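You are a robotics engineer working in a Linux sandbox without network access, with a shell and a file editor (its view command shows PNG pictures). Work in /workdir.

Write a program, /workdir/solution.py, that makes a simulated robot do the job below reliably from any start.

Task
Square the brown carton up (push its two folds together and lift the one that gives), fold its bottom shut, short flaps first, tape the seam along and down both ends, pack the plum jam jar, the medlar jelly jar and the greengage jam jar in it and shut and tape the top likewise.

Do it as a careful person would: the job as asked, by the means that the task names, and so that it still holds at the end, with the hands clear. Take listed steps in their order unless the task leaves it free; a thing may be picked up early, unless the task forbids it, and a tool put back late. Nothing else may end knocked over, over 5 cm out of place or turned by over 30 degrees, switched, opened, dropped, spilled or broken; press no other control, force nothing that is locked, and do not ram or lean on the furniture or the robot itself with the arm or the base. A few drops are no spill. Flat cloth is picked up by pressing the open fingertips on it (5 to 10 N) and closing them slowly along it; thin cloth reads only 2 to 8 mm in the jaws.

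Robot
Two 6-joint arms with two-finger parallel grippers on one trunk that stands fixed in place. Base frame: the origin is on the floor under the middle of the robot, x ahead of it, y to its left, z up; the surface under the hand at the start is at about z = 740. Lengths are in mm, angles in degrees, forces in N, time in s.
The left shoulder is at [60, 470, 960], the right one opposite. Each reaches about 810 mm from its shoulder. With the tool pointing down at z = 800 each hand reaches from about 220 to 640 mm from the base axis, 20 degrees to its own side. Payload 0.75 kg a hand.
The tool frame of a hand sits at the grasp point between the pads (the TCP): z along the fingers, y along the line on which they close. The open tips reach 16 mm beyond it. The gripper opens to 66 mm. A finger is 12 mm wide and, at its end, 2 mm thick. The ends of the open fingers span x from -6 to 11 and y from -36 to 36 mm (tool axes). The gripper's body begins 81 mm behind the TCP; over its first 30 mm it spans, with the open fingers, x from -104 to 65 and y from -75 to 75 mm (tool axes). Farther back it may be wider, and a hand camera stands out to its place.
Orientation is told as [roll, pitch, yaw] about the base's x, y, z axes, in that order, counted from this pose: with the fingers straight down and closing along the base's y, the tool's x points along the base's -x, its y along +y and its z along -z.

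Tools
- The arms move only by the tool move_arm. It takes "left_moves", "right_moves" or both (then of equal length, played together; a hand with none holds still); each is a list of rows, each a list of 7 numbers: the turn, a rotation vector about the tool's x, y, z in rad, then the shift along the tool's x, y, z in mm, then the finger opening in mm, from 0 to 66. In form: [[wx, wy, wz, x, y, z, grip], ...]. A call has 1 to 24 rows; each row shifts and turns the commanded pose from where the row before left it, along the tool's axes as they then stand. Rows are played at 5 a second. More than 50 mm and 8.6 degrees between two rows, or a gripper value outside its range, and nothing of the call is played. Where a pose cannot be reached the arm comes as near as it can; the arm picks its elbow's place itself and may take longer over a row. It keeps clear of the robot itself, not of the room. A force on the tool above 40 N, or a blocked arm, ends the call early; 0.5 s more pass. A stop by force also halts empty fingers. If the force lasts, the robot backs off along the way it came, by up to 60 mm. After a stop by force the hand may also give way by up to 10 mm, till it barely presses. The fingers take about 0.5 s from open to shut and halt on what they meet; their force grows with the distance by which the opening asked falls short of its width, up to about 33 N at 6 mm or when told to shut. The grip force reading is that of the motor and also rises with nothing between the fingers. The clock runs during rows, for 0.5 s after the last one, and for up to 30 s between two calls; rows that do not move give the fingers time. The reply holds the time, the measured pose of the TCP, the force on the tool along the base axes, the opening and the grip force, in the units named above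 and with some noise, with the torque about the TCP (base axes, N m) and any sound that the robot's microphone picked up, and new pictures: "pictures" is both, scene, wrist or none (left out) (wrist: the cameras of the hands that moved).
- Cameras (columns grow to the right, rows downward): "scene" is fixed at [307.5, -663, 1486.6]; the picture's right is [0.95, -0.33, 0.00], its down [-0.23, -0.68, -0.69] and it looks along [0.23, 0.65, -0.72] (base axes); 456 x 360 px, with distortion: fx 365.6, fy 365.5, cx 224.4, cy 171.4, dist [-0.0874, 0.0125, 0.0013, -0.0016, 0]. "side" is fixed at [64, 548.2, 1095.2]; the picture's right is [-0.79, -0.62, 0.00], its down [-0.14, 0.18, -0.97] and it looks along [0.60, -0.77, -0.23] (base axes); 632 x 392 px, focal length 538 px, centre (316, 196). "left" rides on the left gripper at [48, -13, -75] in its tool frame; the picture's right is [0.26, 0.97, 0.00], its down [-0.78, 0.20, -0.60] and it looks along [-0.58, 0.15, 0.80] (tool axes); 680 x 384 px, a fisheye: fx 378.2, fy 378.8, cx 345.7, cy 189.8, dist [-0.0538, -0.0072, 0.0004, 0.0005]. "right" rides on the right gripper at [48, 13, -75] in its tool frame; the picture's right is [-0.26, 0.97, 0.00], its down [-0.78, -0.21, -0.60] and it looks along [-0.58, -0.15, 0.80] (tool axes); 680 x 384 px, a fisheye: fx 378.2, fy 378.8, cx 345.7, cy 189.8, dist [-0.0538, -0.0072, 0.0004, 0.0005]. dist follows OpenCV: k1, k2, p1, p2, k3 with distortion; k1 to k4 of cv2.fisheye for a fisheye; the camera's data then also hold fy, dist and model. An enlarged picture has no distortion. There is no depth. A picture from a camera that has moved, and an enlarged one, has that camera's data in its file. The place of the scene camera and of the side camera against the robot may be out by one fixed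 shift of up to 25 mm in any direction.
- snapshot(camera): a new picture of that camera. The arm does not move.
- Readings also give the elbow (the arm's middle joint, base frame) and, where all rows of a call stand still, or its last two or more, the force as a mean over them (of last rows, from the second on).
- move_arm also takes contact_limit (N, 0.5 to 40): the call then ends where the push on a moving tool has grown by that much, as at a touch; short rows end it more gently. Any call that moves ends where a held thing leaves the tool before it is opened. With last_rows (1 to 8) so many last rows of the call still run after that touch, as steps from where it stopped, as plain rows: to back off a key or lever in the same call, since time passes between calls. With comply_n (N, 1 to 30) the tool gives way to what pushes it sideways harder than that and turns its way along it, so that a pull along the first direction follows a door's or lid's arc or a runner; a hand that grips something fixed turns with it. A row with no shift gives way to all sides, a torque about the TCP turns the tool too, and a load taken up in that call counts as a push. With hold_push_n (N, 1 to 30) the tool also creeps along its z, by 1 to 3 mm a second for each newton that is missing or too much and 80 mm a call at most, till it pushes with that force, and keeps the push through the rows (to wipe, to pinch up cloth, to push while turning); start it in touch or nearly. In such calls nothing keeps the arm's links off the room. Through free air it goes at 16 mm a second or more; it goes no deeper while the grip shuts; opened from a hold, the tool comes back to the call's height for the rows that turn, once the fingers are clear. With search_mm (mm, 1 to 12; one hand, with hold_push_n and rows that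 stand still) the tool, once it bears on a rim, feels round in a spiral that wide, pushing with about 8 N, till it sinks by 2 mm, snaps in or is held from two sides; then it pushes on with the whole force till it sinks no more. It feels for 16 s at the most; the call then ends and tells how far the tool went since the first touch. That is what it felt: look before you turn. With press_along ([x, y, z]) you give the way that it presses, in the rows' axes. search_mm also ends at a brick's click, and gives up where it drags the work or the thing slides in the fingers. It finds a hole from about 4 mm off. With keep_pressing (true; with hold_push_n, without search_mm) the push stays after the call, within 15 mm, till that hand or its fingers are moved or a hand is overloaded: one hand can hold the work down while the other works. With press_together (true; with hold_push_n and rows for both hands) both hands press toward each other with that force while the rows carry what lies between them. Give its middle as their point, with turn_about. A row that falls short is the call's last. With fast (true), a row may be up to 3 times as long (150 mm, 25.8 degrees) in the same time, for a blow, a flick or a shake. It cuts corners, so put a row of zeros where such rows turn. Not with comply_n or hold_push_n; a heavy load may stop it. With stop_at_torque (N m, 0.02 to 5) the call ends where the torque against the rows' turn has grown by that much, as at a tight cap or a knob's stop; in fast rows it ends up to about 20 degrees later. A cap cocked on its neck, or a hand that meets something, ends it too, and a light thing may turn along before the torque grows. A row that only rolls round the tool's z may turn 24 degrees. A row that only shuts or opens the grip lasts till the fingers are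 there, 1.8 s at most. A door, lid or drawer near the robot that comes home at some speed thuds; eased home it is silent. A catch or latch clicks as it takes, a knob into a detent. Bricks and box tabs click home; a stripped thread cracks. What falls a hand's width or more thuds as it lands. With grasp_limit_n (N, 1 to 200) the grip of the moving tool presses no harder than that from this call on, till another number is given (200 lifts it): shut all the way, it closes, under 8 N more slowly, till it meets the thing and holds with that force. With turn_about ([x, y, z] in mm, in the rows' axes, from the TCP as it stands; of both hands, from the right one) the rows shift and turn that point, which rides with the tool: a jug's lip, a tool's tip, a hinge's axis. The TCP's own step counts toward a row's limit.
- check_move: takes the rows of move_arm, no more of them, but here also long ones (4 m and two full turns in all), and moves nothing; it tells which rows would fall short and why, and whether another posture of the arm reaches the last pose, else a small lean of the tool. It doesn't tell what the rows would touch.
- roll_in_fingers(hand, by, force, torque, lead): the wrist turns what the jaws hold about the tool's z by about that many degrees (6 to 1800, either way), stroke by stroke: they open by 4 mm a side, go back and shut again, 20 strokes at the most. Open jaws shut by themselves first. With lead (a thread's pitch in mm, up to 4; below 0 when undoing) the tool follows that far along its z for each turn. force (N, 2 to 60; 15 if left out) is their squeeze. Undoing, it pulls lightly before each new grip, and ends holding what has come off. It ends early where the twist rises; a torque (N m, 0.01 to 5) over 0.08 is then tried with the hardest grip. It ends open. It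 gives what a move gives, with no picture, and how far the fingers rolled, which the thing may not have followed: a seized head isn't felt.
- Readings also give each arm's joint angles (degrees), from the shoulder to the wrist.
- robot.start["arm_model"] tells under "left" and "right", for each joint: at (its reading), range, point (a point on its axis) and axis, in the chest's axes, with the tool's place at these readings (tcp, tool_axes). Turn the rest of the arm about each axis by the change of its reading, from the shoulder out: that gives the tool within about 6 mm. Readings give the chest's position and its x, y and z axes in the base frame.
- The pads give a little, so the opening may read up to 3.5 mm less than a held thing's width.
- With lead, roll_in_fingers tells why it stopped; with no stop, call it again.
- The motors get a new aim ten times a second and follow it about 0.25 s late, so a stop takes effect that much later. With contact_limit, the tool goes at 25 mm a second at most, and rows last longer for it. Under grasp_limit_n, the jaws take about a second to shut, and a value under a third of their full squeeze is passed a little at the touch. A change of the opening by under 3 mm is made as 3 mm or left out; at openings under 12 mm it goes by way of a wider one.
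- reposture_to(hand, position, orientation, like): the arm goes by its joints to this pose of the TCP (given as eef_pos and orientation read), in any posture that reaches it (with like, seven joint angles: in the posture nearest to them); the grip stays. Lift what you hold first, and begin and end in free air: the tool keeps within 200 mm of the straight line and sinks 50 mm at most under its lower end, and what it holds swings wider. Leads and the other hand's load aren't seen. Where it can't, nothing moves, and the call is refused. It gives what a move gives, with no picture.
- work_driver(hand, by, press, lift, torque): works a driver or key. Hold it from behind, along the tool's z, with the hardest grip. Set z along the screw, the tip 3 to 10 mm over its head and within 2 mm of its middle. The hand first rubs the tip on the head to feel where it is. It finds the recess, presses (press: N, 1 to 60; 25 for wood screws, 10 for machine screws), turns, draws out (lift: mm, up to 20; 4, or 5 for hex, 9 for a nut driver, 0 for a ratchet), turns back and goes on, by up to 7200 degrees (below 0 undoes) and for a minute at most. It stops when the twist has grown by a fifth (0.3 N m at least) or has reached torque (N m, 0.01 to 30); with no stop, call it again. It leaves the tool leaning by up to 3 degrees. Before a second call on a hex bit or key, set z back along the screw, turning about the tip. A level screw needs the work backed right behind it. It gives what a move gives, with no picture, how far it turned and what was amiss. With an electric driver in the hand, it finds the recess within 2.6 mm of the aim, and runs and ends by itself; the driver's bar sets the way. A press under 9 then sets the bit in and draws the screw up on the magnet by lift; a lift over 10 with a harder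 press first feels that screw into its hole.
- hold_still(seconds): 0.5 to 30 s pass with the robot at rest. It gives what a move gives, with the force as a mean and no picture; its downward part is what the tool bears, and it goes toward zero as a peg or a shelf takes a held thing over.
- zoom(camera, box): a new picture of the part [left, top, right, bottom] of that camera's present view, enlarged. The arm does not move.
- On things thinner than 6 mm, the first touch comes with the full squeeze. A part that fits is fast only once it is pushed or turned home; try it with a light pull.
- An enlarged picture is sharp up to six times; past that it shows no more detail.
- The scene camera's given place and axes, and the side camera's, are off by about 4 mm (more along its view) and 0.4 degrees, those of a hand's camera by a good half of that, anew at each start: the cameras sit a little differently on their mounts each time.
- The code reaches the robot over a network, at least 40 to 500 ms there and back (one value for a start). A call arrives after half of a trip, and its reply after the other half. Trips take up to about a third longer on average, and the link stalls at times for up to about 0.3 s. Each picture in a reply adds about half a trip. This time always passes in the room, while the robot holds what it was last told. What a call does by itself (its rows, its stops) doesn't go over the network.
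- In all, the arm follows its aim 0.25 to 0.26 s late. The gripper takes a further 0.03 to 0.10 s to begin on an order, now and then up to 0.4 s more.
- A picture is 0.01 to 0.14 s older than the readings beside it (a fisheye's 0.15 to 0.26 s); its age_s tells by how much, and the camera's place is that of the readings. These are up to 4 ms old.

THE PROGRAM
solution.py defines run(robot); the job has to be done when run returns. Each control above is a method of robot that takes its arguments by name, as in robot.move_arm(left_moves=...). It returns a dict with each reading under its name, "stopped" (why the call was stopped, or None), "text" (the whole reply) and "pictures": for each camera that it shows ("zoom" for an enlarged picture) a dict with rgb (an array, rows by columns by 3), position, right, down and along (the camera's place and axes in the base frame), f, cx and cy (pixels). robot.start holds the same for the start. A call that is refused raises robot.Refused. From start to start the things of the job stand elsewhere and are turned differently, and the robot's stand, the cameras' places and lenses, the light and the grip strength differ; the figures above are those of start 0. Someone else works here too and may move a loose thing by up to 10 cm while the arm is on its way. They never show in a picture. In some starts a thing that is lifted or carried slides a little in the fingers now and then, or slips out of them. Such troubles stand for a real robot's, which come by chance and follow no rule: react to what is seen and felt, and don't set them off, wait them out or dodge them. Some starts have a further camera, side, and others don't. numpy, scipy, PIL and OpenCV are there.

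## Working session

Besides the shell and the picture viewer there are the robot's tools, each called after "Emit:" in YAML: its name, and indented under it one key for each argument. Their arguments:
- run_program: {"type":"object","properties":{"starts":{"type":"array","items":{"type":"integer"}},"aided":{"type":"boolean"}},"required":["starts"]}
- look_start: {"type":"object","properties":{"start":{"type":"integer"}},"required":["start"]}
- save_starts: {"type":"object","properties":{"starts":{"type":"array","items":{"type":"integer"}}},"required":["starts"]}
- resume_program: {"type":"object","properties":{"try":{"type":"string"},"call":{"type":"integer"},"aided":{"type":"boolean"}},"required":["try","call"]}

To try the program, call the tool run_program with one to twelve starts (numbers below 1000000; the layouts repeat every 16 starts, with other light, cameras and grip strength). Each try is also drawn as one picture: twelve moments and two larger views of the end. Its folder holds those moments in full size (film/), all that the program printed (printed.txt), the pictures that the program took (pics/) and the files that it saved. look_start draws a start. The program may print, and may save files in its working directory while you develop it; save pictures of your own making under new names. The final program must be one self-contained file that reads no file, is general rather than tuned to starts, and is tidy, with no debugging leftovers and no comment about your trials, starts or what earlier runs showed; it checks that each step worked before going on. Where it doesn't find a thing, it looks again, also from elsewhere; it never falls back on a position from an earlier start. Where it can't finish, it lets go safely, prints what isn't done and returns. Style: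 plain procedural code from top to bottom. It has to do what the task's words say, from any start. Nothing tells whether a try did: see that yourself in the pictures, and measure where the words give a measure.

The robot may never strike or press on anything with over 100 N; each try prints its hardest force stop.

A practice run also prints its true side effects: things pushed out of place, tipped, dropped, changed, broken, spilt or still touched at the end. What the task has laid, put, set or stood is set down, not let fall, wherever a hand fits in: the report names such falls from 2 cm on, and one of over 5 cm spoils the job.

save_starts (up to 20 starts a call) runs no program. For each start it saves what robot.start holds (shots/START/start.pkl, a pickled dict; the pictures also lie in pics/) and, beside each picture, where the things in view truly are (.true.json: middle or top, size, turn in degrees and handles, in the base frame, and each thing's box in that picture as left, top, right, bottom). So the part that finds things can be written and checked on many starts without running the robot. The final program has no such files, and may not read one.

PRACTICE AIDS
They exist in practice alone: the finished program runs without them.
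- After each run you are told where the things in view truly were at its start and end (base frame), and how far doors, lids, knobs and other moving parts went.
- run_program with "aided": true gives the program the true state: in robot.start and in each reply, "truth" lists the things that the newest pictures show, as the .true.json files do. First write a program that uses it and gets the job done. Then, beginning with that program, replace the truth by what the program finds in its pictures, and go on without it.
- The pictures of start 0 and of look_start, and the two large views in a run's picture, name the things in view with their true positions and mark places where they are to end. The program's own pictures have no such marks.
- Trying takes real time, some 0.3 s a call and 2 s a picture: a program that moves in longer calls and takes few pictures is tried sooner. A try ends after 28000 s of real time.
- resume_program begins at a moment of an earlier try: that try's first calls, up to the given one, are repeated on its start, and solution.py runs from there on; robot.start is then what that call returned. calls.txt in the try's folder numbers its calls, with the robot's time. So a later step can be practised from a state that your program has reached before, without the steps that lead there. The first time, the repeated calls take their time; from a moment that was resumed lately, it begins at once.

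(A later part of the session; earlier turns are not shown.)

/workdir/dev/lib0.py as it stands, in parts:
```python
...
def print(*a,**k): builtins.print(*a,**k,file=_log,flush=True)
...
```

```bash
cd /workdir && cat src/c_vision.py
```

```text
# ---------------------------------------------------------------- the carton's model

LENGTH, WIDTH, CARD, FLAP = 200.0, 140.0, 3.5, 70.0
WALLS = ("front", "back", "left", "right")


def carton(middle, axes, square=90.0, flaps=None):
    """A carton: its middle, its axes (along the seam, toward the top, from front to back), the angle
    between its walls and the angles of the folded flaps, by (wall, end), with end +1 for the top."""
    return SimpleNamespace(middle=middle, axes=axes, square=square, flaps=dict(flaps or {}))


def wall_frame(box, wall):
    """A wall's middle, its lengthwise direction, its outward normal, its half length and half height."""
    along, up, back = box.axes.T
    across = along * cos(box.square) + back * sin(box.square)
    if wall in ("front", "back"):
        s = 1 if wall == "back" else -1
        return box.middle + s * (across * WIDTH + back * CARD) / 2, along, s * back, LENGTH / 2, 48.0
    s = 1 if wall == "right" else -1
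    out = s * np.cross(up, across)
    return box.middle + (s * along * LENGTH + out * CARD) / 2, across, out, WIDTH / 2, 44.5


def hinge(box, wall, end):
    """The middle of a flap's crease, the direction of the unfolded flap and the wall's outward normal."""
    middle, _, out, _, height = wall_frame(box, wall)
    return middle + end * height * box.axes[:, 1], end * box.axes[:, 1], out


def on_flap(crease, angle, radius, above=0.0):
    """A point at a radius from the crease and some way over the outer face of a flap folded by angle."""
    pivot, up, out = crease
    return pivot + radius * (up * cos(angle) - out * sin(angle)) + (above + CARD / 2) * (out * cos(angle) + up * sin(angle))


def panels(box):
    """The walls and flaps as blocks."""
    blocks = []
    for wall in WALLS:
        middle, along, out, half, height = wall_frame(box, wall)
        blocks.append((middle, np.column_stack([along, box.axes[:, 1], out]), vec(half, height, CARD / 2)))
        for end in (1, -1):
            pivot, up, _ = hinge(box, wall, end)
            angle = box.flaps.get((wall, end), 0)
            way = up * cos(angle) - out * sin(angle)
            blocks.append((pivot + way * FLAP / 2, np.column_stack([along, way, np.cross(along, way)]),
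                           vec(half - 3.8, FLAP / 2, CARD / 2)))
    return blocks


def brown_part(box):
    """The panels as they look: their cut edges are dark."""
    return [(middle, axes, half - vec(0, 0, .9)) for middle, axes, half in panels(box)]


def flat_carton(x, y, yaw, square=2.0):
    """A carton that lies on its front wall."""
    return carton(vec(x, y, TABLE + CARD + WIDTH / 2 * sin(square)), turn(Z * yaw), square)


def standing(box):
    return abs(box.axes[2, 1]) > .7


def upper_end(box):
    return 1 if box.axes[2, 1] > 0 else -1


# ---------------------------------------------------------------- the other things' models

SPOKES = unit(np.array([(x, y, z) for x in (-1, 0, 1) for y in (-1, 0, 1) for z in (-1, 0, 1) if x or y or z], float))


def drum(middle, radius, half_height):
    """Points that span an upright cylinder."""
    return np.array([middle + heading(a) * radius + Z * z for a in range(0, 360, 12) for z in (half_height, -half_height)])


def bar(middle, half, rounding):
    """Points that span a block with rounded edges."""
    return np.array([middle + (half - rounding) * corner + spoke * rounding for corner in np.sign(SPOKES[SPOKES.all(1)])
                     for spoke in SPOKES if (spoke * corner >= 0).all()])


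# The tape gun's frame has its origin in the roller, x from the handle to the nose and z along the roller, up as it lies.
GUN_HANDLE, GUN_ROLL = bar(vec(-226.5, 31.9, .5), vec(63.7, 10.5, 15.8), 4.2), drum(vec(-104.4, 57.1, 0), 53.8, 24.2)
GUN_PARTS, GUN_MIDDLE = [(GUN_HANDLE, "red"), (GUN_ROLL, "tape")], vec(-138.5, 50.5, 0)
GUN_FROM_ABOVE = {1: GUN_PARTS + [(drum(vec(-104.4, 57.1, 24), 36.6, .5), "red")],
                  -1: [(np.minimum(GUN_HANDLE, vec(-181, 99, 99)), "red"), (GUN_ROLL[GUN_ROLL[:, 1] > 76], "tape")]}

JARS = {"plum jam jar": "purple", "medlar jelly jar": "orange", "greengage jam jar": "green"}
JAR_RADIUS, JAR_HEIGHT = 25.5, 64.0
LID_CHECK = cv2.getStructuringElement(cv2.MORPH_ELLIPSE, (13, 13))  # Fills the white checks on the lids.
JAR_PARTS = [(np.vstack([drum(Z * 25, JAR_RADIUS, 24), drum(Z * 58, 24.5, 6)]), "other")]

# The leaflet leans back from its origin, the middle of its lower edge, along its x.
LEAFLET_SLOPE, LEAFLET_WIDTH, LEAFLET_LENGTH = vec(.45, 0, .893), 420.0, 297.0


def solids(pose, parts):
    return [(*pose, points, tone) for points, tone in parts]


# ---------------------------------------------------------------- cameras

def project(camera, points):
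    c = (points - camera.position) @ camera.axes
    k = camera.dist
    if camera.fisheye:
        r = norm(c[..., :2]) + 1e-9
        t = np.minimum(np.arctan2(r, c[..., 2]), 1.6)
        x, y = np.moveaxis(c[..., :2], -1, 0) * t * (1 + t**2 * (k[0] + t**2 * (k[1] + t**2 * (k[2] + t**2 * k[3])))) / r
    else:
        x, y = np.clip(np.moveaxis(c[..., :2], -1, 0) / np.maximum(c[..., 2], 1), -1.5, 1.5)
        r2 = x * x + y * y
        s = 1 + r2 * (k[0] + r2 * (k[1] + r2 * k[4]))
        x, y = x * s + 2 * k[2] * x * y + k[3] * (r2 + 2 * x * x), y * s + k[2] * (r2 + 2 * y * y) + 2 * k[3] * x * y
    return np.stack([x, y], -1) * camera.focal + camera.centre


def nudged(camera, d):
    return SimpleNamespace(**{**vars(camera), "position": camera.position + d[:3], "axes": turn(d[3:6]) @ camera.axes})


def placed(view, errors=None):
    """A hand camera's view, put where the arm's errors say that it was."""
    errors = S.errors[view.hand] if errors is None else errors
    p, R = true_pose(view.hand, view.joints[view.hand], errors)
    return SimpleNamespace(**{**vars(view), "position": p + R @ (view.mount[0] + errors[2, :3]),
                              "axes": R @ turn(errors[2, 3:]) @ view.mount[1], "errors": errors})


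def ramp(v, low, high):
    return np.clip((v - low) / (high - low), 0, 1)


def make_view(name, picture, reply):
    """A picture with its camera, its colour measures and the part that the robot itself does not hide."""
    view = SimpleNamespace(
        hand=name if name in HANDS else None, rgb=picture["rgb"], position=np.array(picture["position"]),
        axes=np.column_stack([picture[k] for k in ("right", "down", "along")]),
        focal=vec(picture["f"], picture.get("fy", picture["f"])), centre=vec(picture["cx"], picture["cy"]),
        dist=picture.get("dist", np.zeros(5)), fisheye=picture.get("model") == "fisheye",
        joints={h: read_joints(reply, h) for h in HANDS})
    if view.hand:
        tcp, R = read_pose(reply, name)
        view.mount = (R.T @ (view.position - tcp) - TCP_TO_TIP, R.T @ view.axes)
        view = placed(view)
    smooth = cv2.GaussianBlur(view.rgb.astype(np.float32), (0, 0), .8) + 4
    red, yellow = np.log(smooth[..., 0] / smooth[..., 1]), np.log(smooth[..., 1] / smooth[..., 2])
    view.light = np.log(smooth.mean(2) + 10)
    bluish = (red + yellow < -.03) & (red < -.02) & (yellow < .12) & (smooth[..., 2] > 85)
    table = np.median(np.vstack([np.stack([red, yellow, view.light], -1)[bluish], (-.1, -.04, 5.3)]), 0)
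    view.warmth = red + yellow
    glow, washed = view.warmth - (255 - smooth[..., 0]) * .003, 1 + ramp(smooth[..., 0], 205, 260)  # Bright colours come out paler.
    burnt = ramp(smooth, 246, 256)  # What a channel has lost where it is at its top is guessed from the others.
    yellow = yellow * (1 + .6 * burnt[..., 1])
    red, yellow = np.maximum(red, red + (.55 * yellow - red) * burnt[..., 0]) - table[0], yellow - table[1]
    warm, other = ramp(red, 0, .1) * ramp(yellow - .55 * red, 0, .12), ramp(np.hypot(red, .8 * yellow), .07, .18)
    view.tones = {"brown": warm * ramp(red + yellow, .27, .47), "orange": warm * ramp(glow, .5, .72),
                  "red": ramp((red - yellow) * washed, .2, .8) * ramp(yellow, -.3, -.1), "other": other,
                  "white": ramp(red + yellow + view.light - table[2], .05, .3) * ramp(-red - yellow, -.4, -.28),
                  "green": ramp(-red, .02, .15) * ramp(yellow, .18, .34), "purple": ramp(red, .12, .28) * ramp(-yellow, .05, .2)}
    view.tones["ochre"] = (yellow - .7 * red) / .15  # Its steps tell card from other warm colours, in any light.
    view.tones["tape"] = (view.tones["brown"] + view.tones["orange"]) / 2
    view.tones["chequered"] = ramp(cv2.blur(np.abs(view.light - cv2.blur(view.light, (9, 9))), (11, 11)), .03, .07)
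    for tone in (*JARS.values(), "other"):
        view.tones[tone] = cv2.morphologyEx(view.tones[tone], cv2.MORPH_CLOSE, LID_CHECK)
    hidden = np.zeros(red.shape, np.uint8)
    for hand in HANDS:
        balls = arm_balls(hand, view.joints[hand], reply[hand + "_gripper_width"])
        n = len(FINGER_BALLS)
        groups = [balls[:n], balls[n:2 * n]] + ([] if hand == name else list(balls[2 * n:, None]))
        for group in groups:
            points = (group[:, None, :3] + SPOKES * (group[:, None, 3:] + (3 if hand == name else 14))).reshape(-1, 3)
            points = points[unit(points - view.position) @ view.axes[:, 2] > .1]
            if len(points):
                cv2.fillConvexPoly(hidden, cv2.convexHull(project(view, points).astype(np.int32)), 1)
    view.clear = 1 - hidden.astype(np.float32)
    return view


def sample(image, uv):
    uv = np.atleast_3d(uv.astype(np.float32)) if uv.ndim == 3 else uv[None].astype(np.float32)
    return cv2.remap(image, uv[..., 0], uv[..., 1], cv2.INTER_LINEAR).squeeze()


# ---------------------------------------------------------------- searching the table

def ring(middle, radius, count=10):
    return np.array([middle + heading(360 * k / count) * radius for k in range(count)])


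def row(start, end, count=6):
    return np.linspace(start, end, count)


def rectangle(a, b):
    return np.vstack([row(vec(-a, s * b, 0), vec(a, s * b, 0), 9) for s in (1, -1)] + [
        row(vec(s * a, -b, 0), vec(s * a, b, 0), 7) for s in (1, -1)])


# What a thing looks like from above: a tone, a height, whether it shows or not, and points in the thing's frame.
LEAFLET_MARKS = [("white", 740, -1, row(vec(-12, -200, 0), vec(-12, 200, 0), 20)),
                 ("white", 750, 1, row(vec(5, -200, 0), vec(5, 200, 0), 20)),
                 ("white", 770, 1, np.array([(15, v, 0) for v in (-203, 203)])),
                 ("white", 770, -1, np.array([(15, v, 0) for v in (-222, 222)]))]


def gun_marks(side):
    """Upside down (side -1), the gun's plate hides most of its roll."""
    hub = vec(34, 7, 0)
    marks = [("red", 780, 1, row(vec(-50, -19, 0), vec(-140, -19, 0))), ("orange", 794, 1, ring(hub, 45, 20)[2:9]),
             ("red", 780, -1, np.vstack([row(vec(-50, v, 0), vec(-140, v, 0)) for v in (-54, 16)])),
             ("red", 794, 1, ring(hub, 29, 20)[4:7]), ("red", 794, side, ring(hub - Y * 8, 17))]
    return [(*mark[:3], mark[3] * vec(1, side, 1)) for mark in marks]


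def jar_marks(name):
    return [(JARS[name], TABLE + JAR_HEIGHT, sign, ring(STILL, radius, 14)) for sign, radius in ((1, 9), (1, 19), (-1, 33))] + [
        ("other", TABLE, 1, ring(STILL, 18)), ("brown", TABLE, -1, ring(STILL, 50))]


def packed_jar_marks(name):
    return [(tone, TABLE + 2 * CARD + JAR_HEIGHT, 1, ring(STILL, radius, 14)) for tone in (JARS[name], "chequered") for radius in (9, 19)]


def lying_jar_marks(name):
    lid = [(JARS[name], TABLE + 46, 1, row(vec(u, -12, 0), vec(u, 12, 0))) for u in (24, 27)]
    return lid + [("other", TABLE + JAR_RADIUS, sign, rectangle(33 - 10 * sign, 26 - 9 * sign)) for sign in (1, -1)]


def carton_marks(box):
    """The marks of a carton that lies or stands as the given one does."""
    axes = turn(Z * azimuth(box.axes[:, 0]))
    reach = np.array([np.abs((middle - box.middle) @ axes) + np.abs(axes.T @ own) @ half for middle, own, half in panels(box)])
    half, top = reach.max(0)[:2], box.middle[2] + reach[::3, 2].max()
    return [("brown", z, sign, rectangle(*half - 15 * sign)) for z in (TABLE + 8, top - 3) for sign in (1, -1)]


def shows(views, tone, points):
    """From 1 where the views show a tone at the points to -1 where they do not; 0 where none sees them."""
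    total, weight = 0, .15
    for view in views:
        uv = project(view, points)
        seen = sample(view.clear, uv) * (first_hit(view.position, points, [DECK], -12) > 1)
        seen = seen * np.minimum(500 / norm(points - view.position), 1) ** 4
        total, weight = total + seen * (2 * sample(view.tones[tone], uv) - 1), weight + seen
    return total / weight


def search(views, marks, middle, reach, yaws=(0,), step=4):
    """The place within reach of a point and the yaw at which a thing's marks fit best, and how well, up to 1."""
    margin, count = int(max(norm(mark[3]).max() for mark in marks) / step) + 2, int(reach / step)
    line = np.arange(-count - margin, count + margin + 1) * step
    grid = level(middle) + line[:, None, None] * X + line[:, None] * Y
    maps = {(tone, z): shows(views, tone, grid + Z * z).astype(np.float32) for tone, z, _, _ in marks}
    best, size = (-1, None, None), 2 * count + 1
    for yaw in yaws:
        score = 0
        for tone, z, sign, points in marks:
            cells = np.round(points @ turn(Z * yaw).T / step).astype(int) + margin
            score = score + sign * sum(maps[tone, z][i:i + size, j:j + size] for i, j, _ in cells) / len(cells) / len(marks)
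        i, j = np.unravel_index(cv2.blur(score, (3, 3)).argmax(), score.shape)
        best = max(best, (score[i, j], grid[i + margin, j + margin], yaw), key=lambda b: b[0])
    return best[1], best[2], best[0]


# ---------------------------------------------------------------- fitting outlines

def first_hit(eye, points, blocks, shrink=0.0):
    """The share of the way from the eye to each point at which a block is first met."""
    first = np.full(points.shape[:-1], np.inf)
    for middle, axes, half in blocks:
        start, way = (eye - middle) @ axes, (points - eye) @ axes + 1e-9
        a, b = (shrink - half - start) / way, (half - shrink - start) / way
        enter, leave = np.minimum(a, b).max(-1), np.maximum(a, b).min(-1)
        first = np.where((enter < leave) & (enter > 0), np.minimum(first, enter), first)
    return first


def block_points(blocks, index, local):
    middles, axes = (np.array([b[k] for b in blocks])[index] for k in (0, 1))
    return middles + np.einsum("nij,nj->ni", axes, local)


def outline(eye, blocks, spacing=9):
    """Points on the blocks' visible outlines: block, place and outward way in its axes, and whether
    only background lies beyond."""
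    index, local, outward = [], [], []
    for i, (middle, axes, half) in enumerate(blocks):
        seen_from = (eye - middle) @ axes
        for k in np.flatnonzero(half > 5):
            u, v = (k + 1) % 3, (k + 2) % 3
            for su, sv in ((1, 1), (1, -1), (-1, 1), (-1, -1)):
                if (su * seen_from[u] > half[u]) == (sv * seen_from[v] > half[v]):
                    continue
                n = int(2 * half[k] / spacing)
                p = np.zeros((n, 3))
                p[:, k], p[:, u], p[:, v] = ((np.arange(n) + .5) / n * 2 - 1) * half[k], su * half[u], sv * half[v]
                way = unit(np.cross(p - seen_from, np.eye(3)[k]))
                index += [i] * n
                local.append(p)
                outward.append(way * np.sign(way[:, u] * su + way[:, v] * sv)[:, None])
    index, local, outward = np.array(index), np.vstack(local), np.vstack(outward)
    points = block_points(blocks, index, local)
    distance = norm(points - eye)
    near, far = (block_points(blocks, index, local + d * outward) for d in (2.5, 6))
    beyond = first_hit(eye, near, blocks)
    keep = (first_hit(eye, points, blocks, .3) > 1 - 2 / distance) & (beyond > 1 + 8 / distance)
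    keep &= first_hit(eye, points, [DECK], -12) > 1
    return index[keep], local[keep], outward[keep], (np.isinf(beyond) & np.isinf(first_hit(eye, far, blocks)))[keep]


def silhouette(eye, shapes, spacing=4):
    """The same for convex solids, each as if it stood alone."""
    rows = []
    for i, (origin, axes, points, _) in enumerate(shapes):
        hull = ConvexHull(np.vstack([(eye - origin) @ axes, points]))
        for corners, plane in zip(hull.simplices, hull.equations):
            if 0 in corners:
                a, b = hull.points[corners[corners > 0]]
                n = int(norm(b - a) / spacing + .75)
                rows += [(i, a + (b - a) * (k + .5) / n, plane[:3], True) for k in range(n)]
    return map(np.array, zip(*rows))


def edge_evidence(view, model, x, scale):
    """Across each outline point, how much each place looks like that edge; and how the points move with x."""
    camera, blocks = model(x)
    plain = len(blocks[0]) == 3
    index, local, outward, rim = (outline if plain else silhouette)(camera.position, blocks)
    tones = np.array(["brown" if plain else b[3] for b in blocks])[index]

    def pixels(values, offset=0):
        camera, blocks = model(values)
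        return project(camera, block_points(blocks, index, local + offset))

    uv = pixels(x)
    normal = unit(pixels(x, outward) - uv)
    slopes = np.stack([((pixels(x + .1 * e) - uv) * normal).sum(1) / .1 for e in np.eye(len(x))], 1)
    width = int(np.clip(scale / 2, 2, 8))
    reach = int(2.5 * scale + width + 1)
    across = np.arange(-reach, reach + 1.0)
    grid = uv[:, None] + across[:, None] * normal[:, None]

    def profile(image):
        return sum(sample(image, grid + k * normal[:, None, ::-1] * [1, -1]) for k in (-3, 0, 3)) / 3

    def fall(image, w):
        return cv2.filter2D(profile(image), -1, np.r_[np.ones(w), 0, -np.ones(w)][None] / w)

    clear = cv2.erode((profile(view.clear) > .99).astype(np.uint8), np.ones((1, 2 * width + 1), np.uint8))
    inner = .4 * ramp(np.abs(fall(view.light, 2)), 0, .25) ** 2 * (scale < 8)
    outer = sum(ramp(fall(view.tones[tone], width), 0, 1) ** 2 * (tones == tone)[:, None] for tone in set(tones))
    if plain:
        outer = np.maximum(outer, ramp(fall(view.tones["ochre"], width), 0, 1) ** 2 * (scale < 8))
    evidence = (np.where(rim[:, None], outer, inner) if plain else outer + 5 * inner * (scale < 5)) * clear
    return evidence, across, slopes, rim & (clear[:, reach] > 0)


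def fit_outline(views, model, spread, scales):
    """Finds the values x, around zero by spread, for which model(view, x) = (camera, blocks) fits the views.

    Returns x, its covariance and the share of the silhouette that was found.
    """
    x, prior = np.zeros(len(spread)), np.diag(1 / np.square(spread))
    for scale in scales:
        found = [edge_evidence(v, lambda values: model(v, values), x, scale) for v in views]
        evidence, slopes, rim = (np.concatenate([f[k] for f in found]) for k in (0, 2, 3))
        across, step = found[0][1], np.zeros(len(x))
        for _ in range(4):
            likely = evidence * np.exp(-.5 * ((across - (slopes @ step)[:, None]) / scale) ** 2)
            weight = likely.max(1) / (likely.max(1) + .1) / (scale * scale + 1) / 4
            information = slopes.T * weight @ slopes + prior
            step = np.linalg.solve(information, slopes.T * weight @ (likely @ across / (likely.sum(1) + 1e-9)) - prior @ x)
        x = x + step
    return x, np.linalg.inv(information), (likely.max(1)[rim] > .15).sum() / max(rim.sum(), 25)


def fingertips(view):
    """Where the corners of the open fingertips should lie in a hand's view."""
    p, R = true_pose(view.hand, view.joints[view.hand], view.errors)
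    return project(view, p + np.array([(6, 33.2, 0), (6, -33.2, 0)]) @ R.T)


def find_fingertips(views):
    """Where they do lie. The fingers stand still in the views of a hand, while the room moves."""
    light = np.sort([cv2.GaussianBlur(v.rgb.max(2).astype(np.float32), (0, 0), .7) for v in views], 0)[2:].mean(0)
    corners = []
    for slant, corner in zip((.35, -.35), fingertips(views[0])):
        left, top = (corner - 45).astype(int)
        window = light[top:top + 110, left:left + 90]
        labels = cv2.connectedComponents((window < np.percentile(window, [10, 75]).mean()).astype(np.uint8))[1]
        rows, columns = np.nonzero(labels == np.bincount(labels[labels > 0]).argmax())
        height = rows + slant * columns
        highest = height < height.min() + 1.5
        corners.append((left + columns[highest].mean(), top + rows[highest].mean()))
    return np.array(corners)


def calibrate(views, place):
    """Finds the arms' errors and the flat carton's place (x, y, yaw) from hand views of it."""
    spread = np.array([[1, 1, 1, 3, 3, 3], [2.5, 2.5, 2.5, .3, .3, .3], [2.3, 2.3, 2.3, .3, .3, .3]])
    slack = np.diag(np.square([.7, .7, .7, .15, .15, .15]))
    own = {h: [v for v in views if v.hand == h] for h in HANDS}
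    tips = {h: find_fingertips(own[h]) for h in HANDS}
    for doubt, scales in ((4, (32, 24, 16, 10, 6, 4, 2.5)), (1.5, (10, 6, 4, 2.5, 1.5)), (1, (4, 2.5, 1.5, 1.5))):
        blocks, start, sightings = brown_part(flat_carton(*place)), place, []
        for view in map(placed, views):
            d, covariance, share = fit_outline([view], lambda v, x: (nudged(v, x), blocks), doubt * vec(4, 4, 4, 1, 1, 1), scales)
            if share > .6:
                sightings.append((view, nudged(view, d), np.linalg.inv(np.linalg.cholesky(covariance + slack))))

        def misfit(x):
            errors, W = dict(zip(HANDS, x[3:].reshape(2, 3, 6) * spread)), turn(Z * (x[2] - start[2]))
            rows = [x[3:]] + [(fingertips(placed(own[h][0], errors[h])) - tips[h]).ravel() / 1.5 for h in HANDS]
            for view, seen, whiten in sightings:
                camera = placed(view, errors[view.hand])
                position = W.T @ (camera.position - vec(*x[:2], 0)) + vec(*start[:2], 0)
                rows.append(whiten @ np.r_[position - seen.position, turn_of(W.T @ camera.axes @ seen.axes.T)])
            return np.concatenate(rows)

        best = least_squares(misfit, np.r_[place, np.ravel([S.errors[h] / spread for h in HANDS])], loss="soft_l1", f_scale=2, max_nfev=12)
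        place, S.errors = best.x[:3], dict(zip(HANDS, best.x[3:].reshape(2, 3, 6) * spread))
    agree = [s[0].hand for s, r in zip(sightings, norm(best.fun[44:].reshape(-1, 6))) if r < 5]
    return place, min(agree.count(h) for h in HANDS)
```

```bash
cd /workdir && cat src/d_looking.py src/d_start.py src/i_job.py dev/h.py dev/lib.py
```

```text
# ---------------------------------------------------------------- looking

def begin(robot):
    S.robot, S.things, S.jars, S.packed, S.maybe = robot, {}, {}, [], []
    S.box, S.doubted, S.held = None, STILL, {h: None for h in HANDS}
    S.gun_home, S.gun_astray = None, False
    S.errors, S.load = {h: np.zeros((3, 6)) for h in HANDS}, {h: NOTHING for h in HANDS}
    S.weight, S.point = {h: 0 for h in HANDS}, {h: STILL for h in HANDS}
    S.aim, S.command, S.lead, S.trim, S.push, S.unsure = {}, {}, {}, {}, {}, {}
    take(robot.start)
    S.opening = {h: min(max(width(h), 0), 66) for h in HANDS}
    for hand in HANDS:
        start_afresh(hand)


def look(name):
    wait(.5)
    return make_view(name, S.robot.snapshot(camera=name)["pictures"][name], S.reply)


def camera_pose(hand, target, toward, elevation, distance, roll=0):
    """The pose at which a hand's camera faces a target from a level direction."""
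    s = SIDE[hand]
    along = -toward * cos(elevation) - Z * sin(elevation)
    R = turn(along * roll) @ tool_axes(along, np.cross(along, Z)) @ tool_axes(vec(-.58, .15 * s, .8), vec(.26 * s, .97, 0)).T
    return target - along * distance - R @ (vec(48, -13 * s, -75) - TCP_TO_TIP), R


def face(hand, target, bearing, elevation, distance):
    """Takes a hand to where its camera faces a target, as nearly from the given side as it can."""
    best, blocks = (-1e9, None), obstacles()
    for swing in (0, -20, 20, -45, 45):
        for rise in (0, 12, -12):
            for roll in range(0, 360, 30):
                pose = camera_pose(hand, target, heading(bearing + swing), min(elevation + rise, 88), distance, roll)
                q, room = joints_for(hand, pose, 1)
                score = -abs(swing) - abs(rise) - .1 * np.abs(q - S.aim[hand]).sum()
                if room > 8 and score > best[0] and clearance(hand, q, 66, blocks) > 25:
                    best = score, q
    if best[1] is None:
        raise Unreachable("the %s hand finds no place to look from" % hand)
    travel(hand, best[1], 66)


def put_carton(box):
    S.box, S.things["carton"] = box, panels(box)


def fit_carton(views, box, doubt, flaps=None):
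    """Fits a carton on the table to the views.

    doubt is in mm; flaps gives the doubt in the angles of those that may have moved.
    """
    flaps = flaps or {}

    def shaped(x):
        angles = {**box.flaps, **{key: box.flaps.get(key, 0) + a for key, a in zip(flaps, x[7:])}}
        rise = 0 if standing(box) else WIDTH / 2 * (sin(box.square + x[6]) - sin(box.square))
        return carton(box.middle + x[:3] + Z * rise, turn(x[3:6]) @ box.axes, box.square + x[6], angles)

    def model(view, x):
        return view, brown_part(shaped(x))

    spread = vec(doubt, doubt, 2, 1, 1, doubt / 2, doubt / 3, *flaps.values())
    scales = [s for s in (32, 24, 16, 10, 6, 4, 2.5, 1.5, 1.5) if s < 1.5 * max([doubt, *flaps.values()]) + 3]
    x, _, share = fit_outline(views, model, spread, scales)
    return shaped(x), share


def survey(doubt=8, flap_doubt=6):
    """Looks at the carton with both hands and brings its model up to date. S.maybe lists shapes that it may have instead."""
    views, first = [], S.box

    def fit(shape, doubt):
        upper = [(wall, upper_end(shape)) for wall in WALLS if standing(shape)]
        return fit_carton(views, shape, doubt, {key: flap_doubt for key in upper if shape.flaps.get(key) != 90})

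    def sought(shape):
        yaw = azimuth(shape.axes[:, 0])
        place, found, _ = search(views, carton_marks(shape), shape.middle, 160, yaw + np.arange(-40, 41, 4), 5)
        return carton(place + Z * shape.middle[2], turn(Z * (found - yaw)) @ shape.axes, shape.square, shape.flaps)

    for bearing, elevation, distance, enough in ((100, 55, 330, .8), (140, 62, 430, .78), (120, 72, 470, .7))[not standing(first):]:
        for hand in HANDS:
            face(hand, first.middle + Z * 40 * standing(first), SIDE[hand] * bearing, elevation, distance)
        views += [look(hand) for hand in HANDS]
        box, share = fit(first, doubt)
        for shape in (first, *S.maybe):
            if share < .9:
                box, share = max((box, share), fit(sought(shape), 14), key=lambda found: found[1])
        note("survey", share, *show(box))  #D
        if share > enough:
            S.maybe = []
            put_carton(box)
            truth("  is", (), ())  #D
            return
    raise Trouble("the carton does not look as it should")


def follow(hand):
    """Brings the carton's model up to date from where a hand stands, while the other one holds the work."""
    box, share = fit_carton([look(hand)], S.box, 8)
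    note("follow", share, box.middle - S.box.middle, turn_of(box.axes @ S.box.axes.T))  #D
    if share > .7:
        put_carton(box)


def recheck(*hands):
    """A last look before the hands touch the carton. A doubt that a survey has since cleared is not raised again."""
    box, share = fit_carton([look(hand) for hand in hands], S.box, 6)
    off = norm(box.middle - S.box.middle) + 1.5 * norm(turn_of(box.axes @ S.box.axes.T))
    note("recheck", sys._getframe(1).f_code.co_name, share, off)  #D
    if (share < .6 or off > 11) and norm(S.box.middle - S.doubted) > 5:
        S.doubted = S.box.middle
        raise Trouble("the carton is not where it was")


# ---------------------------------------------------------------- finding the things

# Till they are found, low things may lie anywhere, and the leaflet may stand anywhere at the back.
UNSEEN = [(vec(500, 0, TABLE), np.eye(3), vec(500, 900, 75)), (vec(760, -150, TABLE), np.eye(3), vec(250, 500, 270))]
OVERVIEW = {"left": ((430, 0), (430, 300)), "right": ((430, -170), (430, -480))}


def varied_postures(hand, target, count):
    """Joint angles, as unlike one another as can be, at which a hand's camera faces a target."""
    distance = max(380, norm(level(target - SHOULDER[hand])) - 260)
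    q, room = map(np.array, zip(*[joints_for(hand, camera_pose(hand, target, heading(bearing), elevation, distance, roll), 1)
                                  for bearing in range(0, 360, 30) for elevation in (45, 60, 80) for roll in range(0, 360, 30)]))
    q = q[(room > 12) & (q[:, 4] > 25) & (np.abs(q[:, 3]) < 110)]
    q = q[clearance(hand, q, 66, obstacles()) > 35]
    chosen = [q[norm(q - S.aim[hand]).argmin()]]
    while len(chosen) < count:
        chosen.append(q[norm((q[:, None] - chosen) * vec(2, 2, 2, 1.5, 1.5, .6)).min(1).argmax()])
    for k in range(1, count):
        chosen[k:] = sorted(chosen[k:], key=lambda c: np.abs((c - chosen[k - 1]) / PACE).max())
    return chosen


def overview(bearing):
    views = []
    for hand in HANDS:
        for x, y in OVERVIEW[hand]:
            face(hand, vec(x, y, TABLE), 180 - SIDE[hand] * bearing, 72, 420)
            views.append(look(hand))
        rest(hand)
    return views


def calibration_views(target, count):
    views = []
    for hand in HANDS:
        for q in varied_postures(hand, target, count):
            travel(hand, q, 66)
            views.append(look(hand))
        rest(hand)
    return views


def sight_flat_carton(count):
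    """Calibrates both arms on the flat carton. Returns the views."""
    views = calibration_views(S.box.middle, count)
    place, yaw, _ = search(views, carton_marks(S.box), S.box.middle, 140, azimuth(S.box.axes[:, 0]) + np.arange(-30, 31, 3), 6)
    before = S.errors
    place, agreeing = calibrate(views, vec(*place[:2], yaw))
    note("calibrated", place, agreeing, *[S.errors[h][0] for h in HANDS])  #D
    if agreeing < count - 2:
        S.errors = before
        raise Trouble("the views of the flat carton do not agree")
    put_carton(flat_carton(*place))
    return list(map(placed, views))


def slot_light(views, box):
    """How light the flat carton is where the slots between its upper flaps should be, the darker half of it."""
    slots = box.middle + np.array([(-30, s * v, 6) for v in range(60, 115, 6) for s in (1, -1)]) @ box.axes.T
    found = [sample(v.light, project(v, slots))[sample(v.clear, project(v, slots)) > .99] for v in views]
    return np.mean(np.concatenate(found))


def find_things():
    S.things = {"unseen": UNSEEN}
    views = overview((0, 30, -25)[S.tries % 3])
    place, yaw, score = search(views, carton_marks(flat_carton(0, 0, 0)), vec(400, -120, 0), 280, range(-160, 20, 3), 6)
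    if score < .3:
        raise Trouble("the carton is not to be seen")
    put_carton(flat_carton(*place[:2], yaw))
    views = sight_flat_carton(6 + S.tries) + list(map(placed, views))
    put_carton(min((flat_carton(*S.box.middle[:2], azimuth(S.box.axes[:, 0]) + t) for t in (0, 180)), key=lambda box: slot_light(views, box)))
    jars = {name: search(views, jar_marks(name), vec(450, 150, 0), 330) for name in JARS}
    gun = search(views, gun_marks(1), vec(440, -480, 0), 260, range(0, 360, 4))
    leaflet = search(views, LEAFLET_MARKS, vec(650, -150, 0), 240, range(-30, 31, 2), 5)
    note(jars, gun, leaflet)  #D
    if min(found[2] for found in (gun, leaflet, *jars.values())) < .3:
        raise Trouble("a jar, the tape gun or the leaflet is not to be seen")
    del S.things["unseen"]
    for name, found in jars.items():
        put_jar(name, jar_at(found[0]))
    put_gun(gun_at(*gun[0][:2], gun[1]))
    W = turn(Z * leaflet[1])
    axes = W @ tool_axes(LEAFLET_SLOPE, X)
    S.things["leaflet"] = [(leaflet[0] + Z * TABLE + axes @ vec(20, 0, LEAFLET_LENGTH / 2), axes, vec(20, LEAFLET_WIDTH / 2 + 8, LEAFLET_LENGTH / 2))]
    S.back = leaflet[0][0] - LEAFLET_WIDTH / 2 * abs(W[0, 1])
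    S.parking = [foot for foot in PARKING if shows(views, "other", ring(foot, 45)).mean() < -.1]


# ---------------------------------------------------------------- the job

def raise_hand(hand):
    p, R = aimed(hand)
    for way in (Z * 60 - R[:, 2] * 30, Z * 60, -R[:, 2] * 40):
        with suppress(Trouble):
            return glide(goal(hand, push=STILL), goal(hand, (p + way, R)), speed=10)


def back_off():
    """Takes the hands off the work, puts back what they hold and brings the arms to rest."""
    slacken(*HANDS)
    glide({hand: (None, None, STILL) for hand in HANDS})
    for hand in HANDS:
        thing = S.held[hand]
        if thing == "jar" and not S.weight[hand]:
            put_jar(S.taken[0], jar_at(where(hand)[0]))
        if thing == "tape gun" and not S.weight[hand]:
            put_gun(gun_at(*where(hand)[0][:2], azimuth(S.gun[1][:, 0])))
        if thing == "carton" or not S.weight[hand]:
            let_go(hand, max(S.opening[hand], min(width(hand) + 20, 66)))
        raise_hand(hand)
    for hand in HANDS:
        if S.held[hand] == "jar":
            set_jar_down(hand, S.jars[S.taken[0]], S.taken[1])
        if S.held[hand] == "tape gun":
            rest("left")
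            return_gun()
        rest(hand)


def attempt(step):
    """Does a step. Where it goes wrong, backs off, looks at the carton anew and tries again. Tells whether it is done."""
    for tries in range(8):
        S.tries = tries
        try:
            if tries:
                back_off()
            if tries and step is not find_things:
                survey(12, 12)
            step()
            return True
        except (Trouble, S.robot.Refused) as trouble:
            print("Trouble: %s." % trouble)
            note("TROUBLE", step.__name__, str(trouble), "t", str(S.reply["time_s"]))  #D
    return False


STEPS = (("find the things", find_things), ("move the jars aside", park_jars), ("lay the carton ready", place_flat_carton),
         ("square it up", square_up), ("stand it bottom up", lambda: stand_at(work_place(), WORK_BEARING, -1)),
         ("fold its bottom shut", lambda: shut_flaps(-1)), ("tape its bottom", tape_seam), ("lay the tape gun aside", stow_gun),
         ("pack the jars", pack_jars), ("fold its top shut", lambda: shut_flaps(1)), ("tape its top", tape_seam),
         ("put the tape gun back", stow_gun))


def run(robot):
    begin(robot)
    done = 0
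    done = resumed()  #D
    while done < len(STEPS) and attempt(STEPS[done][1]):
        done += 1
        checkpoint(done)  #D
    print("Not done: %s." % ", ".join(words for words, _ in STEPS[done:]) if STEPS[done:] else "The carton is packed and taped.")
    try:
        if STEPS[done:]:
            back_off()
        rest(*HANDS)
    except (Trouble, robot.Refused) as trouble:
        print("The arms stay where they are: %s." % trouble)

# ---------------------------------------------------------------- dev harness
import sys, pickle, builtins, base64, traceback, time
from PIL import Image
_log = open('log.txt', 'w')
def _f(a):
    if isinstance(a, dict): return ' '.join('%s:%s' % (k if not isinstance(k, tuple) else k[0][0] + 'tb'[k[1] < 0], _f(v)) for k, v in a.items())
    if isinstance(a, (list, tuple, np.ndarray)): return '(' + ' '.join(_f(x) for x in a) + ')'
    if isinstance(a, (float, np.floating)): return ('%.2f' % a).rstrip('0').rstrip('.') if abs(a) < 1 else ('%.1f' % a).replace('.0', '') if abs(a) < 20 else '%.0f' % a
    return str(a)
def note(*a): builtins.print(*[_f(x) for x in a], file=_log, flush=True)
D = SimpleNamespace(last={}, raw=[], n=0, T={}, flaps={}, square=2., fake=False, side=1, dense=False)
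def shot(cam, name):
    r = S.robot.snapshot(camera=cam); D.n += 1
    for t in r.get('truth') or []: D.T[t['name']] = t
    if not D.fake: Image.fromarray(r['pictures'][cam]['rgb']).save('%02d_%s.png' % (D.n, name))
    return r
def true_box(T):
    for n, t in T.items():
        w = n.split()
        if n.endswith('wall'): D.square = 180 - t['now'] if 'back' in n else t['now']
        if n.endswith('flap'): D.flaps[w[2], 1 if w[3] == 'top' else -1] = t['now']
    box = carton(np.zeros(3), np.eye(3), D.square, D.flaps); a = []; b = []
    for n, t in T.items():
        w = n.split()
        if n == 'brown carton' or n.endswith('wall'): a.append(wall_frame(box, w[2] if len(w) > 2 else 'front')[0]); b.append(t['centre'])
        if n.endswith('flap'):
            k = w[2], 1 if w[3] == 'top' else -1; H = hinge(box, *k); a += [H[0], on_flap(H, D.flaps[k], 35.3, -CARD / 2)]; b += [t['pivot'], t['centre']]
    if len(a) < 4: return None
    a = np.array(a); b = np.array(b); R = Rotation.align_vectors(b - b.mean(0), a - a.mean(0))[0].as_matrix()
    return carton(b.mean(0) - R @ a.mean(0), R, D.square, D.flaps)
def show(box): return 'C', np.round(box.middle), 'yaw', azimuth(box.axes[:, 0]), 'up', np.round(box.axes[:, 1] * 57.3), 'sq', box.square, {k: round(v) for k, v in box.flaps.items() if abs(v) > 2.5}
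def truth(tag, cams=('side',), hands=HANDS):
    if D.fake: return getattr(S, 'box', None)
    D.T = {} if cams else dict(D.last)
    for c in cams:
        try: shot(c, tag)
        except S.robot.Refused: shot('scene', tag)
    box = true_box(D.T)
    note(tag, *(show(box) if box else ()), *[x for h in hands for x in (h[0].upper(), np.round(lag(h)), np.round(S.reply[h + '_ft_force']), round(width(h)))])
    return box
def zoom_at(cam, P, rad, name):
    if D.fake: return
    r = S.robot.snapshot(camera=cam); v = make_view(cam, r['pictures'][cam], S.reply); u = project(v, P); k = v.focal[0] * rad / norm(P - v.position); H, W = v.rgb.shape[:2]
    r = S.robot.zoom(camera=cam, box=[int(b) for b in (max(0, u[0] - k * W / H), max(0, u[1] - k), min(W, u[0] + k * W / H), min(H, u[1] + k))]); D.n += 1
    Image.fromarray(r['pictures']['zoom']['rgb']).save('%02d_%s.png' % (D.n, name))
def checkpoint(name):
    S.ck=name; wait(.5); name=str(name); note('CK', name, 't', str(S.reply['time_s']))
    pickle.dump(({k: v for k, v in vars(S).items() if k != 'robot'}, D.flaps, D.square), open('ck_%s.pkl' % name, 'wb'))
def keep(name, obj):
    if not D.fake: pickle.dump(obj, open(name + '.pkl', 'wb'))
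_play0=play; SERVO=[]
def play(track, **o):
    r=_play0(track, **o); who=sys._getframe(1).f_code.co_name
    if r: SERVO.extend((who,h,S.aim[h],S.lead[h],S.trim[h].copy(),S.joints[h],S.reply[h+'_ft_force'],S.push[h],S.reply[h+'_wrist_torque'],S.command[h]) for h in track[0])
    return r
def look(name):
    wait(.5); r=S.robot.snapshot(camera=name); v=make_view(name,r['pictures'][name],S.reply); D.n+=1
    D.last={**(D.last if D.n-getattr(D,'lastn',0)==1 else {}),**{t['name']:t for t in r.get('truth') or []}}; D.lastn=D.n
    keep('v%03d'%D.n,(name,r['pictures'][name],{k:x for k,x in S.reply.items() if k not in('pictures','truth')},r.get('truth'),S.errors,getattr(S,'box',None),sys._getframe(1).f_code.co_name))
    return v
def my_state(): return STATE[min(STATE,key=lambda t:abs(t-S.robot.start['time_s']))]
def resumed():
    if not STATE: return 0
    s, D.flaps, D.square = pickle.loads(base64.b64decode(my_state()[0])); vars(S).update(s); take(S.robot.start); return S.ck
_run=run
def run(robot):
    try:
        S.robot=robot
        if STATE and my_state()[1]: globals()['experiment']=globals()[my_state()[1]]
        if 'experiment' in globals(): begin(robot); S.tries=0; resumed(); experiment()
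        else: _run(robot)
    except Exception: note(*[l.strip() for l in traceback.format_exc().split('\n') if l.strip(' ~^')][-9:]) if not D.fake else traceback.print_exc()
    keep('servo',SERVO)
import glob,pickle,sys
exec(''.join(open(f).read() for f in sorted(glob.glob('/workdir/src/[a-y]_*.py'))))
def note(*a): pass
from PIL import Image
np.set_printoptions(precision=1,suppress=True,linewidth=150)
S.errors={h:np.zeros((3,6)) for h in HANDS}; S.load={h:np.zeros((0,4)) for h in HANDS}; S.things={}
def refresh(v):
    "recompute the colour measures of an old view"
    import inspect
    pic=dict(rgb=v.rgb,position=v.position,right=v.axes[:,0],down=v.axes[:,1],along=v.axes[:,2],f=1,cx=0,cy=0)
    rep=pickle.load(open('/workdir/shots/0/start.pkl','rb')); w=make_view('scene',pic,rep); v.tones=w.tones; v.light=w.light; return v
_h=open('/workdir/dev/h.py').read(); D=SimpleNamespace(last={},T={},flaps={},square=90.,fake=True)
exec(_h[_h.index('def true_box'):_h.index('def truth')])
```

```bash
cd /workdir && ls runs | tail -12; ls -la runs/082_start204 | head -40; tail -5 runs/082_start204/log.txt; tail -3 runs/082_start204/calls.txt; cat dev/ev.py
```

```text
080_start6
081_start23
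082_start139
082_start15
082_start201
082_start204
082_start205
082_start207
082_start209
082_start210
082_start212
082_start6
total 13772
drwxr-xr-x   4 agent agent    4096 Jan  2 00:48 .
drwxr-xr-x 131 agent agent    4096 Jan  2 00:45 ..
-rw-r--r--   1 agent agent    1108 Jan  1  1970 calls.txt
drwxr-xr-x   2 agent agent    4096 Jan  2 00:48 film
-rw-r--r--   1 agent agent 1313120 Jan  1  1970 film.png
-rw-r--r--   1 agent agent      94 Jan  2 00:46 log.txt
drwxr-xr-x   2 agent agent    4096 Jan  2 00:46 pics
-rw-r--r--   1 agent agent       0 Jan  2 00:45 printed.txt
-rw-r--r--   1 agent agent  110706 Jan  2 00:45 solution.py
-rw-r--r--   1 agent agent  788678 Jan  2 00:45 v001.pkl
-rw-r--r--   1 agent agent  788345 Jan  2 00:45 v002.pkl
-rw-r--r--   1 agent agent  788722 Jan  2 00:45 v003.pkl
-rw-r--r--   1 agent agent  788073 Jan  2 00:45 v004.pkl
-rw-r--r--   1 agent agent  788414 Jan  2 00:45 v005.pkl
-rw-r--r--   1 agent agent  788314 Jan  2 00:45 v006.pkl
-rw-r--r--   1 agent agent  788549 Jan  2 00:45 v007.pkl
-rw-r--r--   1 agent agent  788414 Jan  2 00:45 v008.pkl
-rw-r--r--   1 agent agent  788380 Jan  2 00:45 v009.pkl
-rw-r--r--   1 agent agent  788382 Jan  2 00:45 v010.pkl
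-rw-r--r--   1 agent agent  788960 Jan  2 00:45 v011.pkl
-rw-r--r--   1 agent agent  789357 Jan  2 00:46 v012.pkl
-rw-r--r--   1 agent agent  788965 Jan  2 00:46 v013.pkl
-rw-r--r--   1 agent agent  788928 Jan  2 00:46 v014.pkl
-rw-r--r--   1 agent agent  788966 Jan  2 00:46 v015.pkl
-rw-r--r--   1 agent agent  788802 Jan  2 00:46 v016.pkl
calibrated (469 -185 -98) 6 (-0.16 0.39 -0.34 0.24 -0 2.6) (0.65 0.02 -0.14 -1.8 -0.46 -0.95)
55 99.3 s hold_still
56 99.4 s snapshot
57 102.9 s move_arm
"""python3 dev/ev.py RUNPREFIX : survey fits and the first search redone offline with the present sources"""
exec(open('/workdir/dev/lib.py').read())
from multiprocessing import Pool
def one(d):
    R=[pickle.load(open(f,'rb')) for f in sorted(glob.glob(d+'/v*.pkl'))[:130]]; sh=[]; er=[]
    for a,b in zip(R,R[1:]):
        if a[-1]==b[-1]=='survey' and a[0]=='left' and b[0]=='right' and len(sh)<8:
            S.errors=a[4]; V=[make_view(*x[:3]) for x in (a,b)]; D.flaps={}; t=true_box({t['name']:t for x in (a,b) for t in x[3] or []})
            if t is None: continue
            box,s=fit_carton(V,t,8); sh.append(s); er.append(box.middle-t.middle)
    k=[i for i,x in enumerate(R) if x[-1]=='locate_jar' or x[-1]=='survey'][0]; S.errors=R[k][4]; V=[make_view(*x[:3]) for x in R[:k] if x[-1] in('overview','calibration_views')][:16]
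    T={t['name']:t for x in R[:k] for t in x[3] or []}; o=''
    for n in JARS: p,_,s=search(V,jar_marks(n),vec(450,150,0),330); o+=' %.2f/%.0f'%(s,norm(level(p-T[n]['centre'])))
    p,y,s=search(V,gun_marks(1),vec(440,-480,0),260,range(0,360,4)); o+=' gun %.2f/%.0f'%(s,norm(level(p-T['red tape gun']['centre'])))
    p,y,s=search(V,LEAFLET_MARKS,vec(650,-150,0),240,range(-30,31,2),5); o+=' leaf %.2f %s %.0f'%(s,(p-T['leaflet']['centre'])[:2].round(),y-T['leaflet']['yaw']-90) if 'leaflet' in T else ''
    return '%s share min %.2f mean %.2f spread %.1f |%s'%(d.split('/')[-1],min(sh),np.mean(sh),norm(er-np.median(er,0)).mean(),o)
with Pool(2,maxtasksperchild=1) as P: print('\n'.join(P.map(one,[d for p in sys.argv[1:] for d in sorted(glob.glob('/workdir/runs/%s*'%p))],1)))
```

```bash
cd /workdir && grep -n "tones\|\.light\|\.warmth\|\.clear\b\|\.rgb" src/*.py | grep -v "^src/c_vision.py:1[3-6]" | cut -c1-220; python3 -c "import cv2,numpy;print(cv2.__version__,numpy.__version__)"; cat dev/ed.py
```

```text
src/c_vision.py:170:        view.tones[tone] = cv2.morphologyEx(view.tones[tone], cv2.MORPH_CLOSE, LID_CHECK)
src/c_vision.py:181:    view.clear = 1 - hidden.astype(np.float32)
src/c_vision.py:248:        seen = sample(view.clear, uv) * (first_hit(view.position, points, [DECK], -12) > 1)
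src/c_vision.py:250:        total, weight = total + seen * (2 * sample(view.tones[tone], uv) - 1), weight + seen
src/c_vision.py:335:    tones = np.array(["brown" if plain else b[3] for b in blocks])[index]
src/c_vision.py:355:    clear = cv2.erode((profile(view.clear) > .99).astype(np.uint8), np.ones((1, 2 * width + 1), np.uint8))
src/c_vision.py:356:    inner = .4 * ramp(np.abs(fall(view.light, 2)), 0, .25) ** 2 * (scale < 8)
src/c_vision.py:357:    outer = sum(ramp(fall(view.tones[tone], width), 0, 1) ** 2 * (tones == tone)[:, None] for tone in set(tones))
src/c_vision.py:359:        outer = np.maximum(outer, ramp(fall(view.tones["ochre"], width), 0, 1) ** 2 * (scale < 8))
src/c_vision.py:391:    light = np.sort([cv2.GaussianBlur(v.rgb.max(2).astype(np.float32), (0, 0), .7) for v in views], 0)[2:].mean(0)
src/d_start.py:62:    found = [sample(v.light, project(v, slots))[sample(v.clear, project(v, slots)) > .99] for v in views]
src/g_jars.py:55:    light = sample(view.light, project(view, middle + near * JAR_HEIGHT / 2 + disc))
src/h_tape.py:51:    view.clear[:] = 1
src/h_tape.py:347:        warmth, clear = sample(view.warmth, uv), sample(view.clear, uv).min(0) > .99
4.12.0 2.3.5
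def sub(f,a,b,n=1):
    f='/workdir/'+(f if '/' in f else [x for x in __import__('glob').glob('src/*.py',root_dir='/workdir') if x[4:].startswith(f)][0])
    s=open(f).read(); assert s.count(a)>=1,(f,a); assert n==0 or s.count(a)==n,(f,a,s.count(a)); open(f,'w').write(s.replace(a,b))
```

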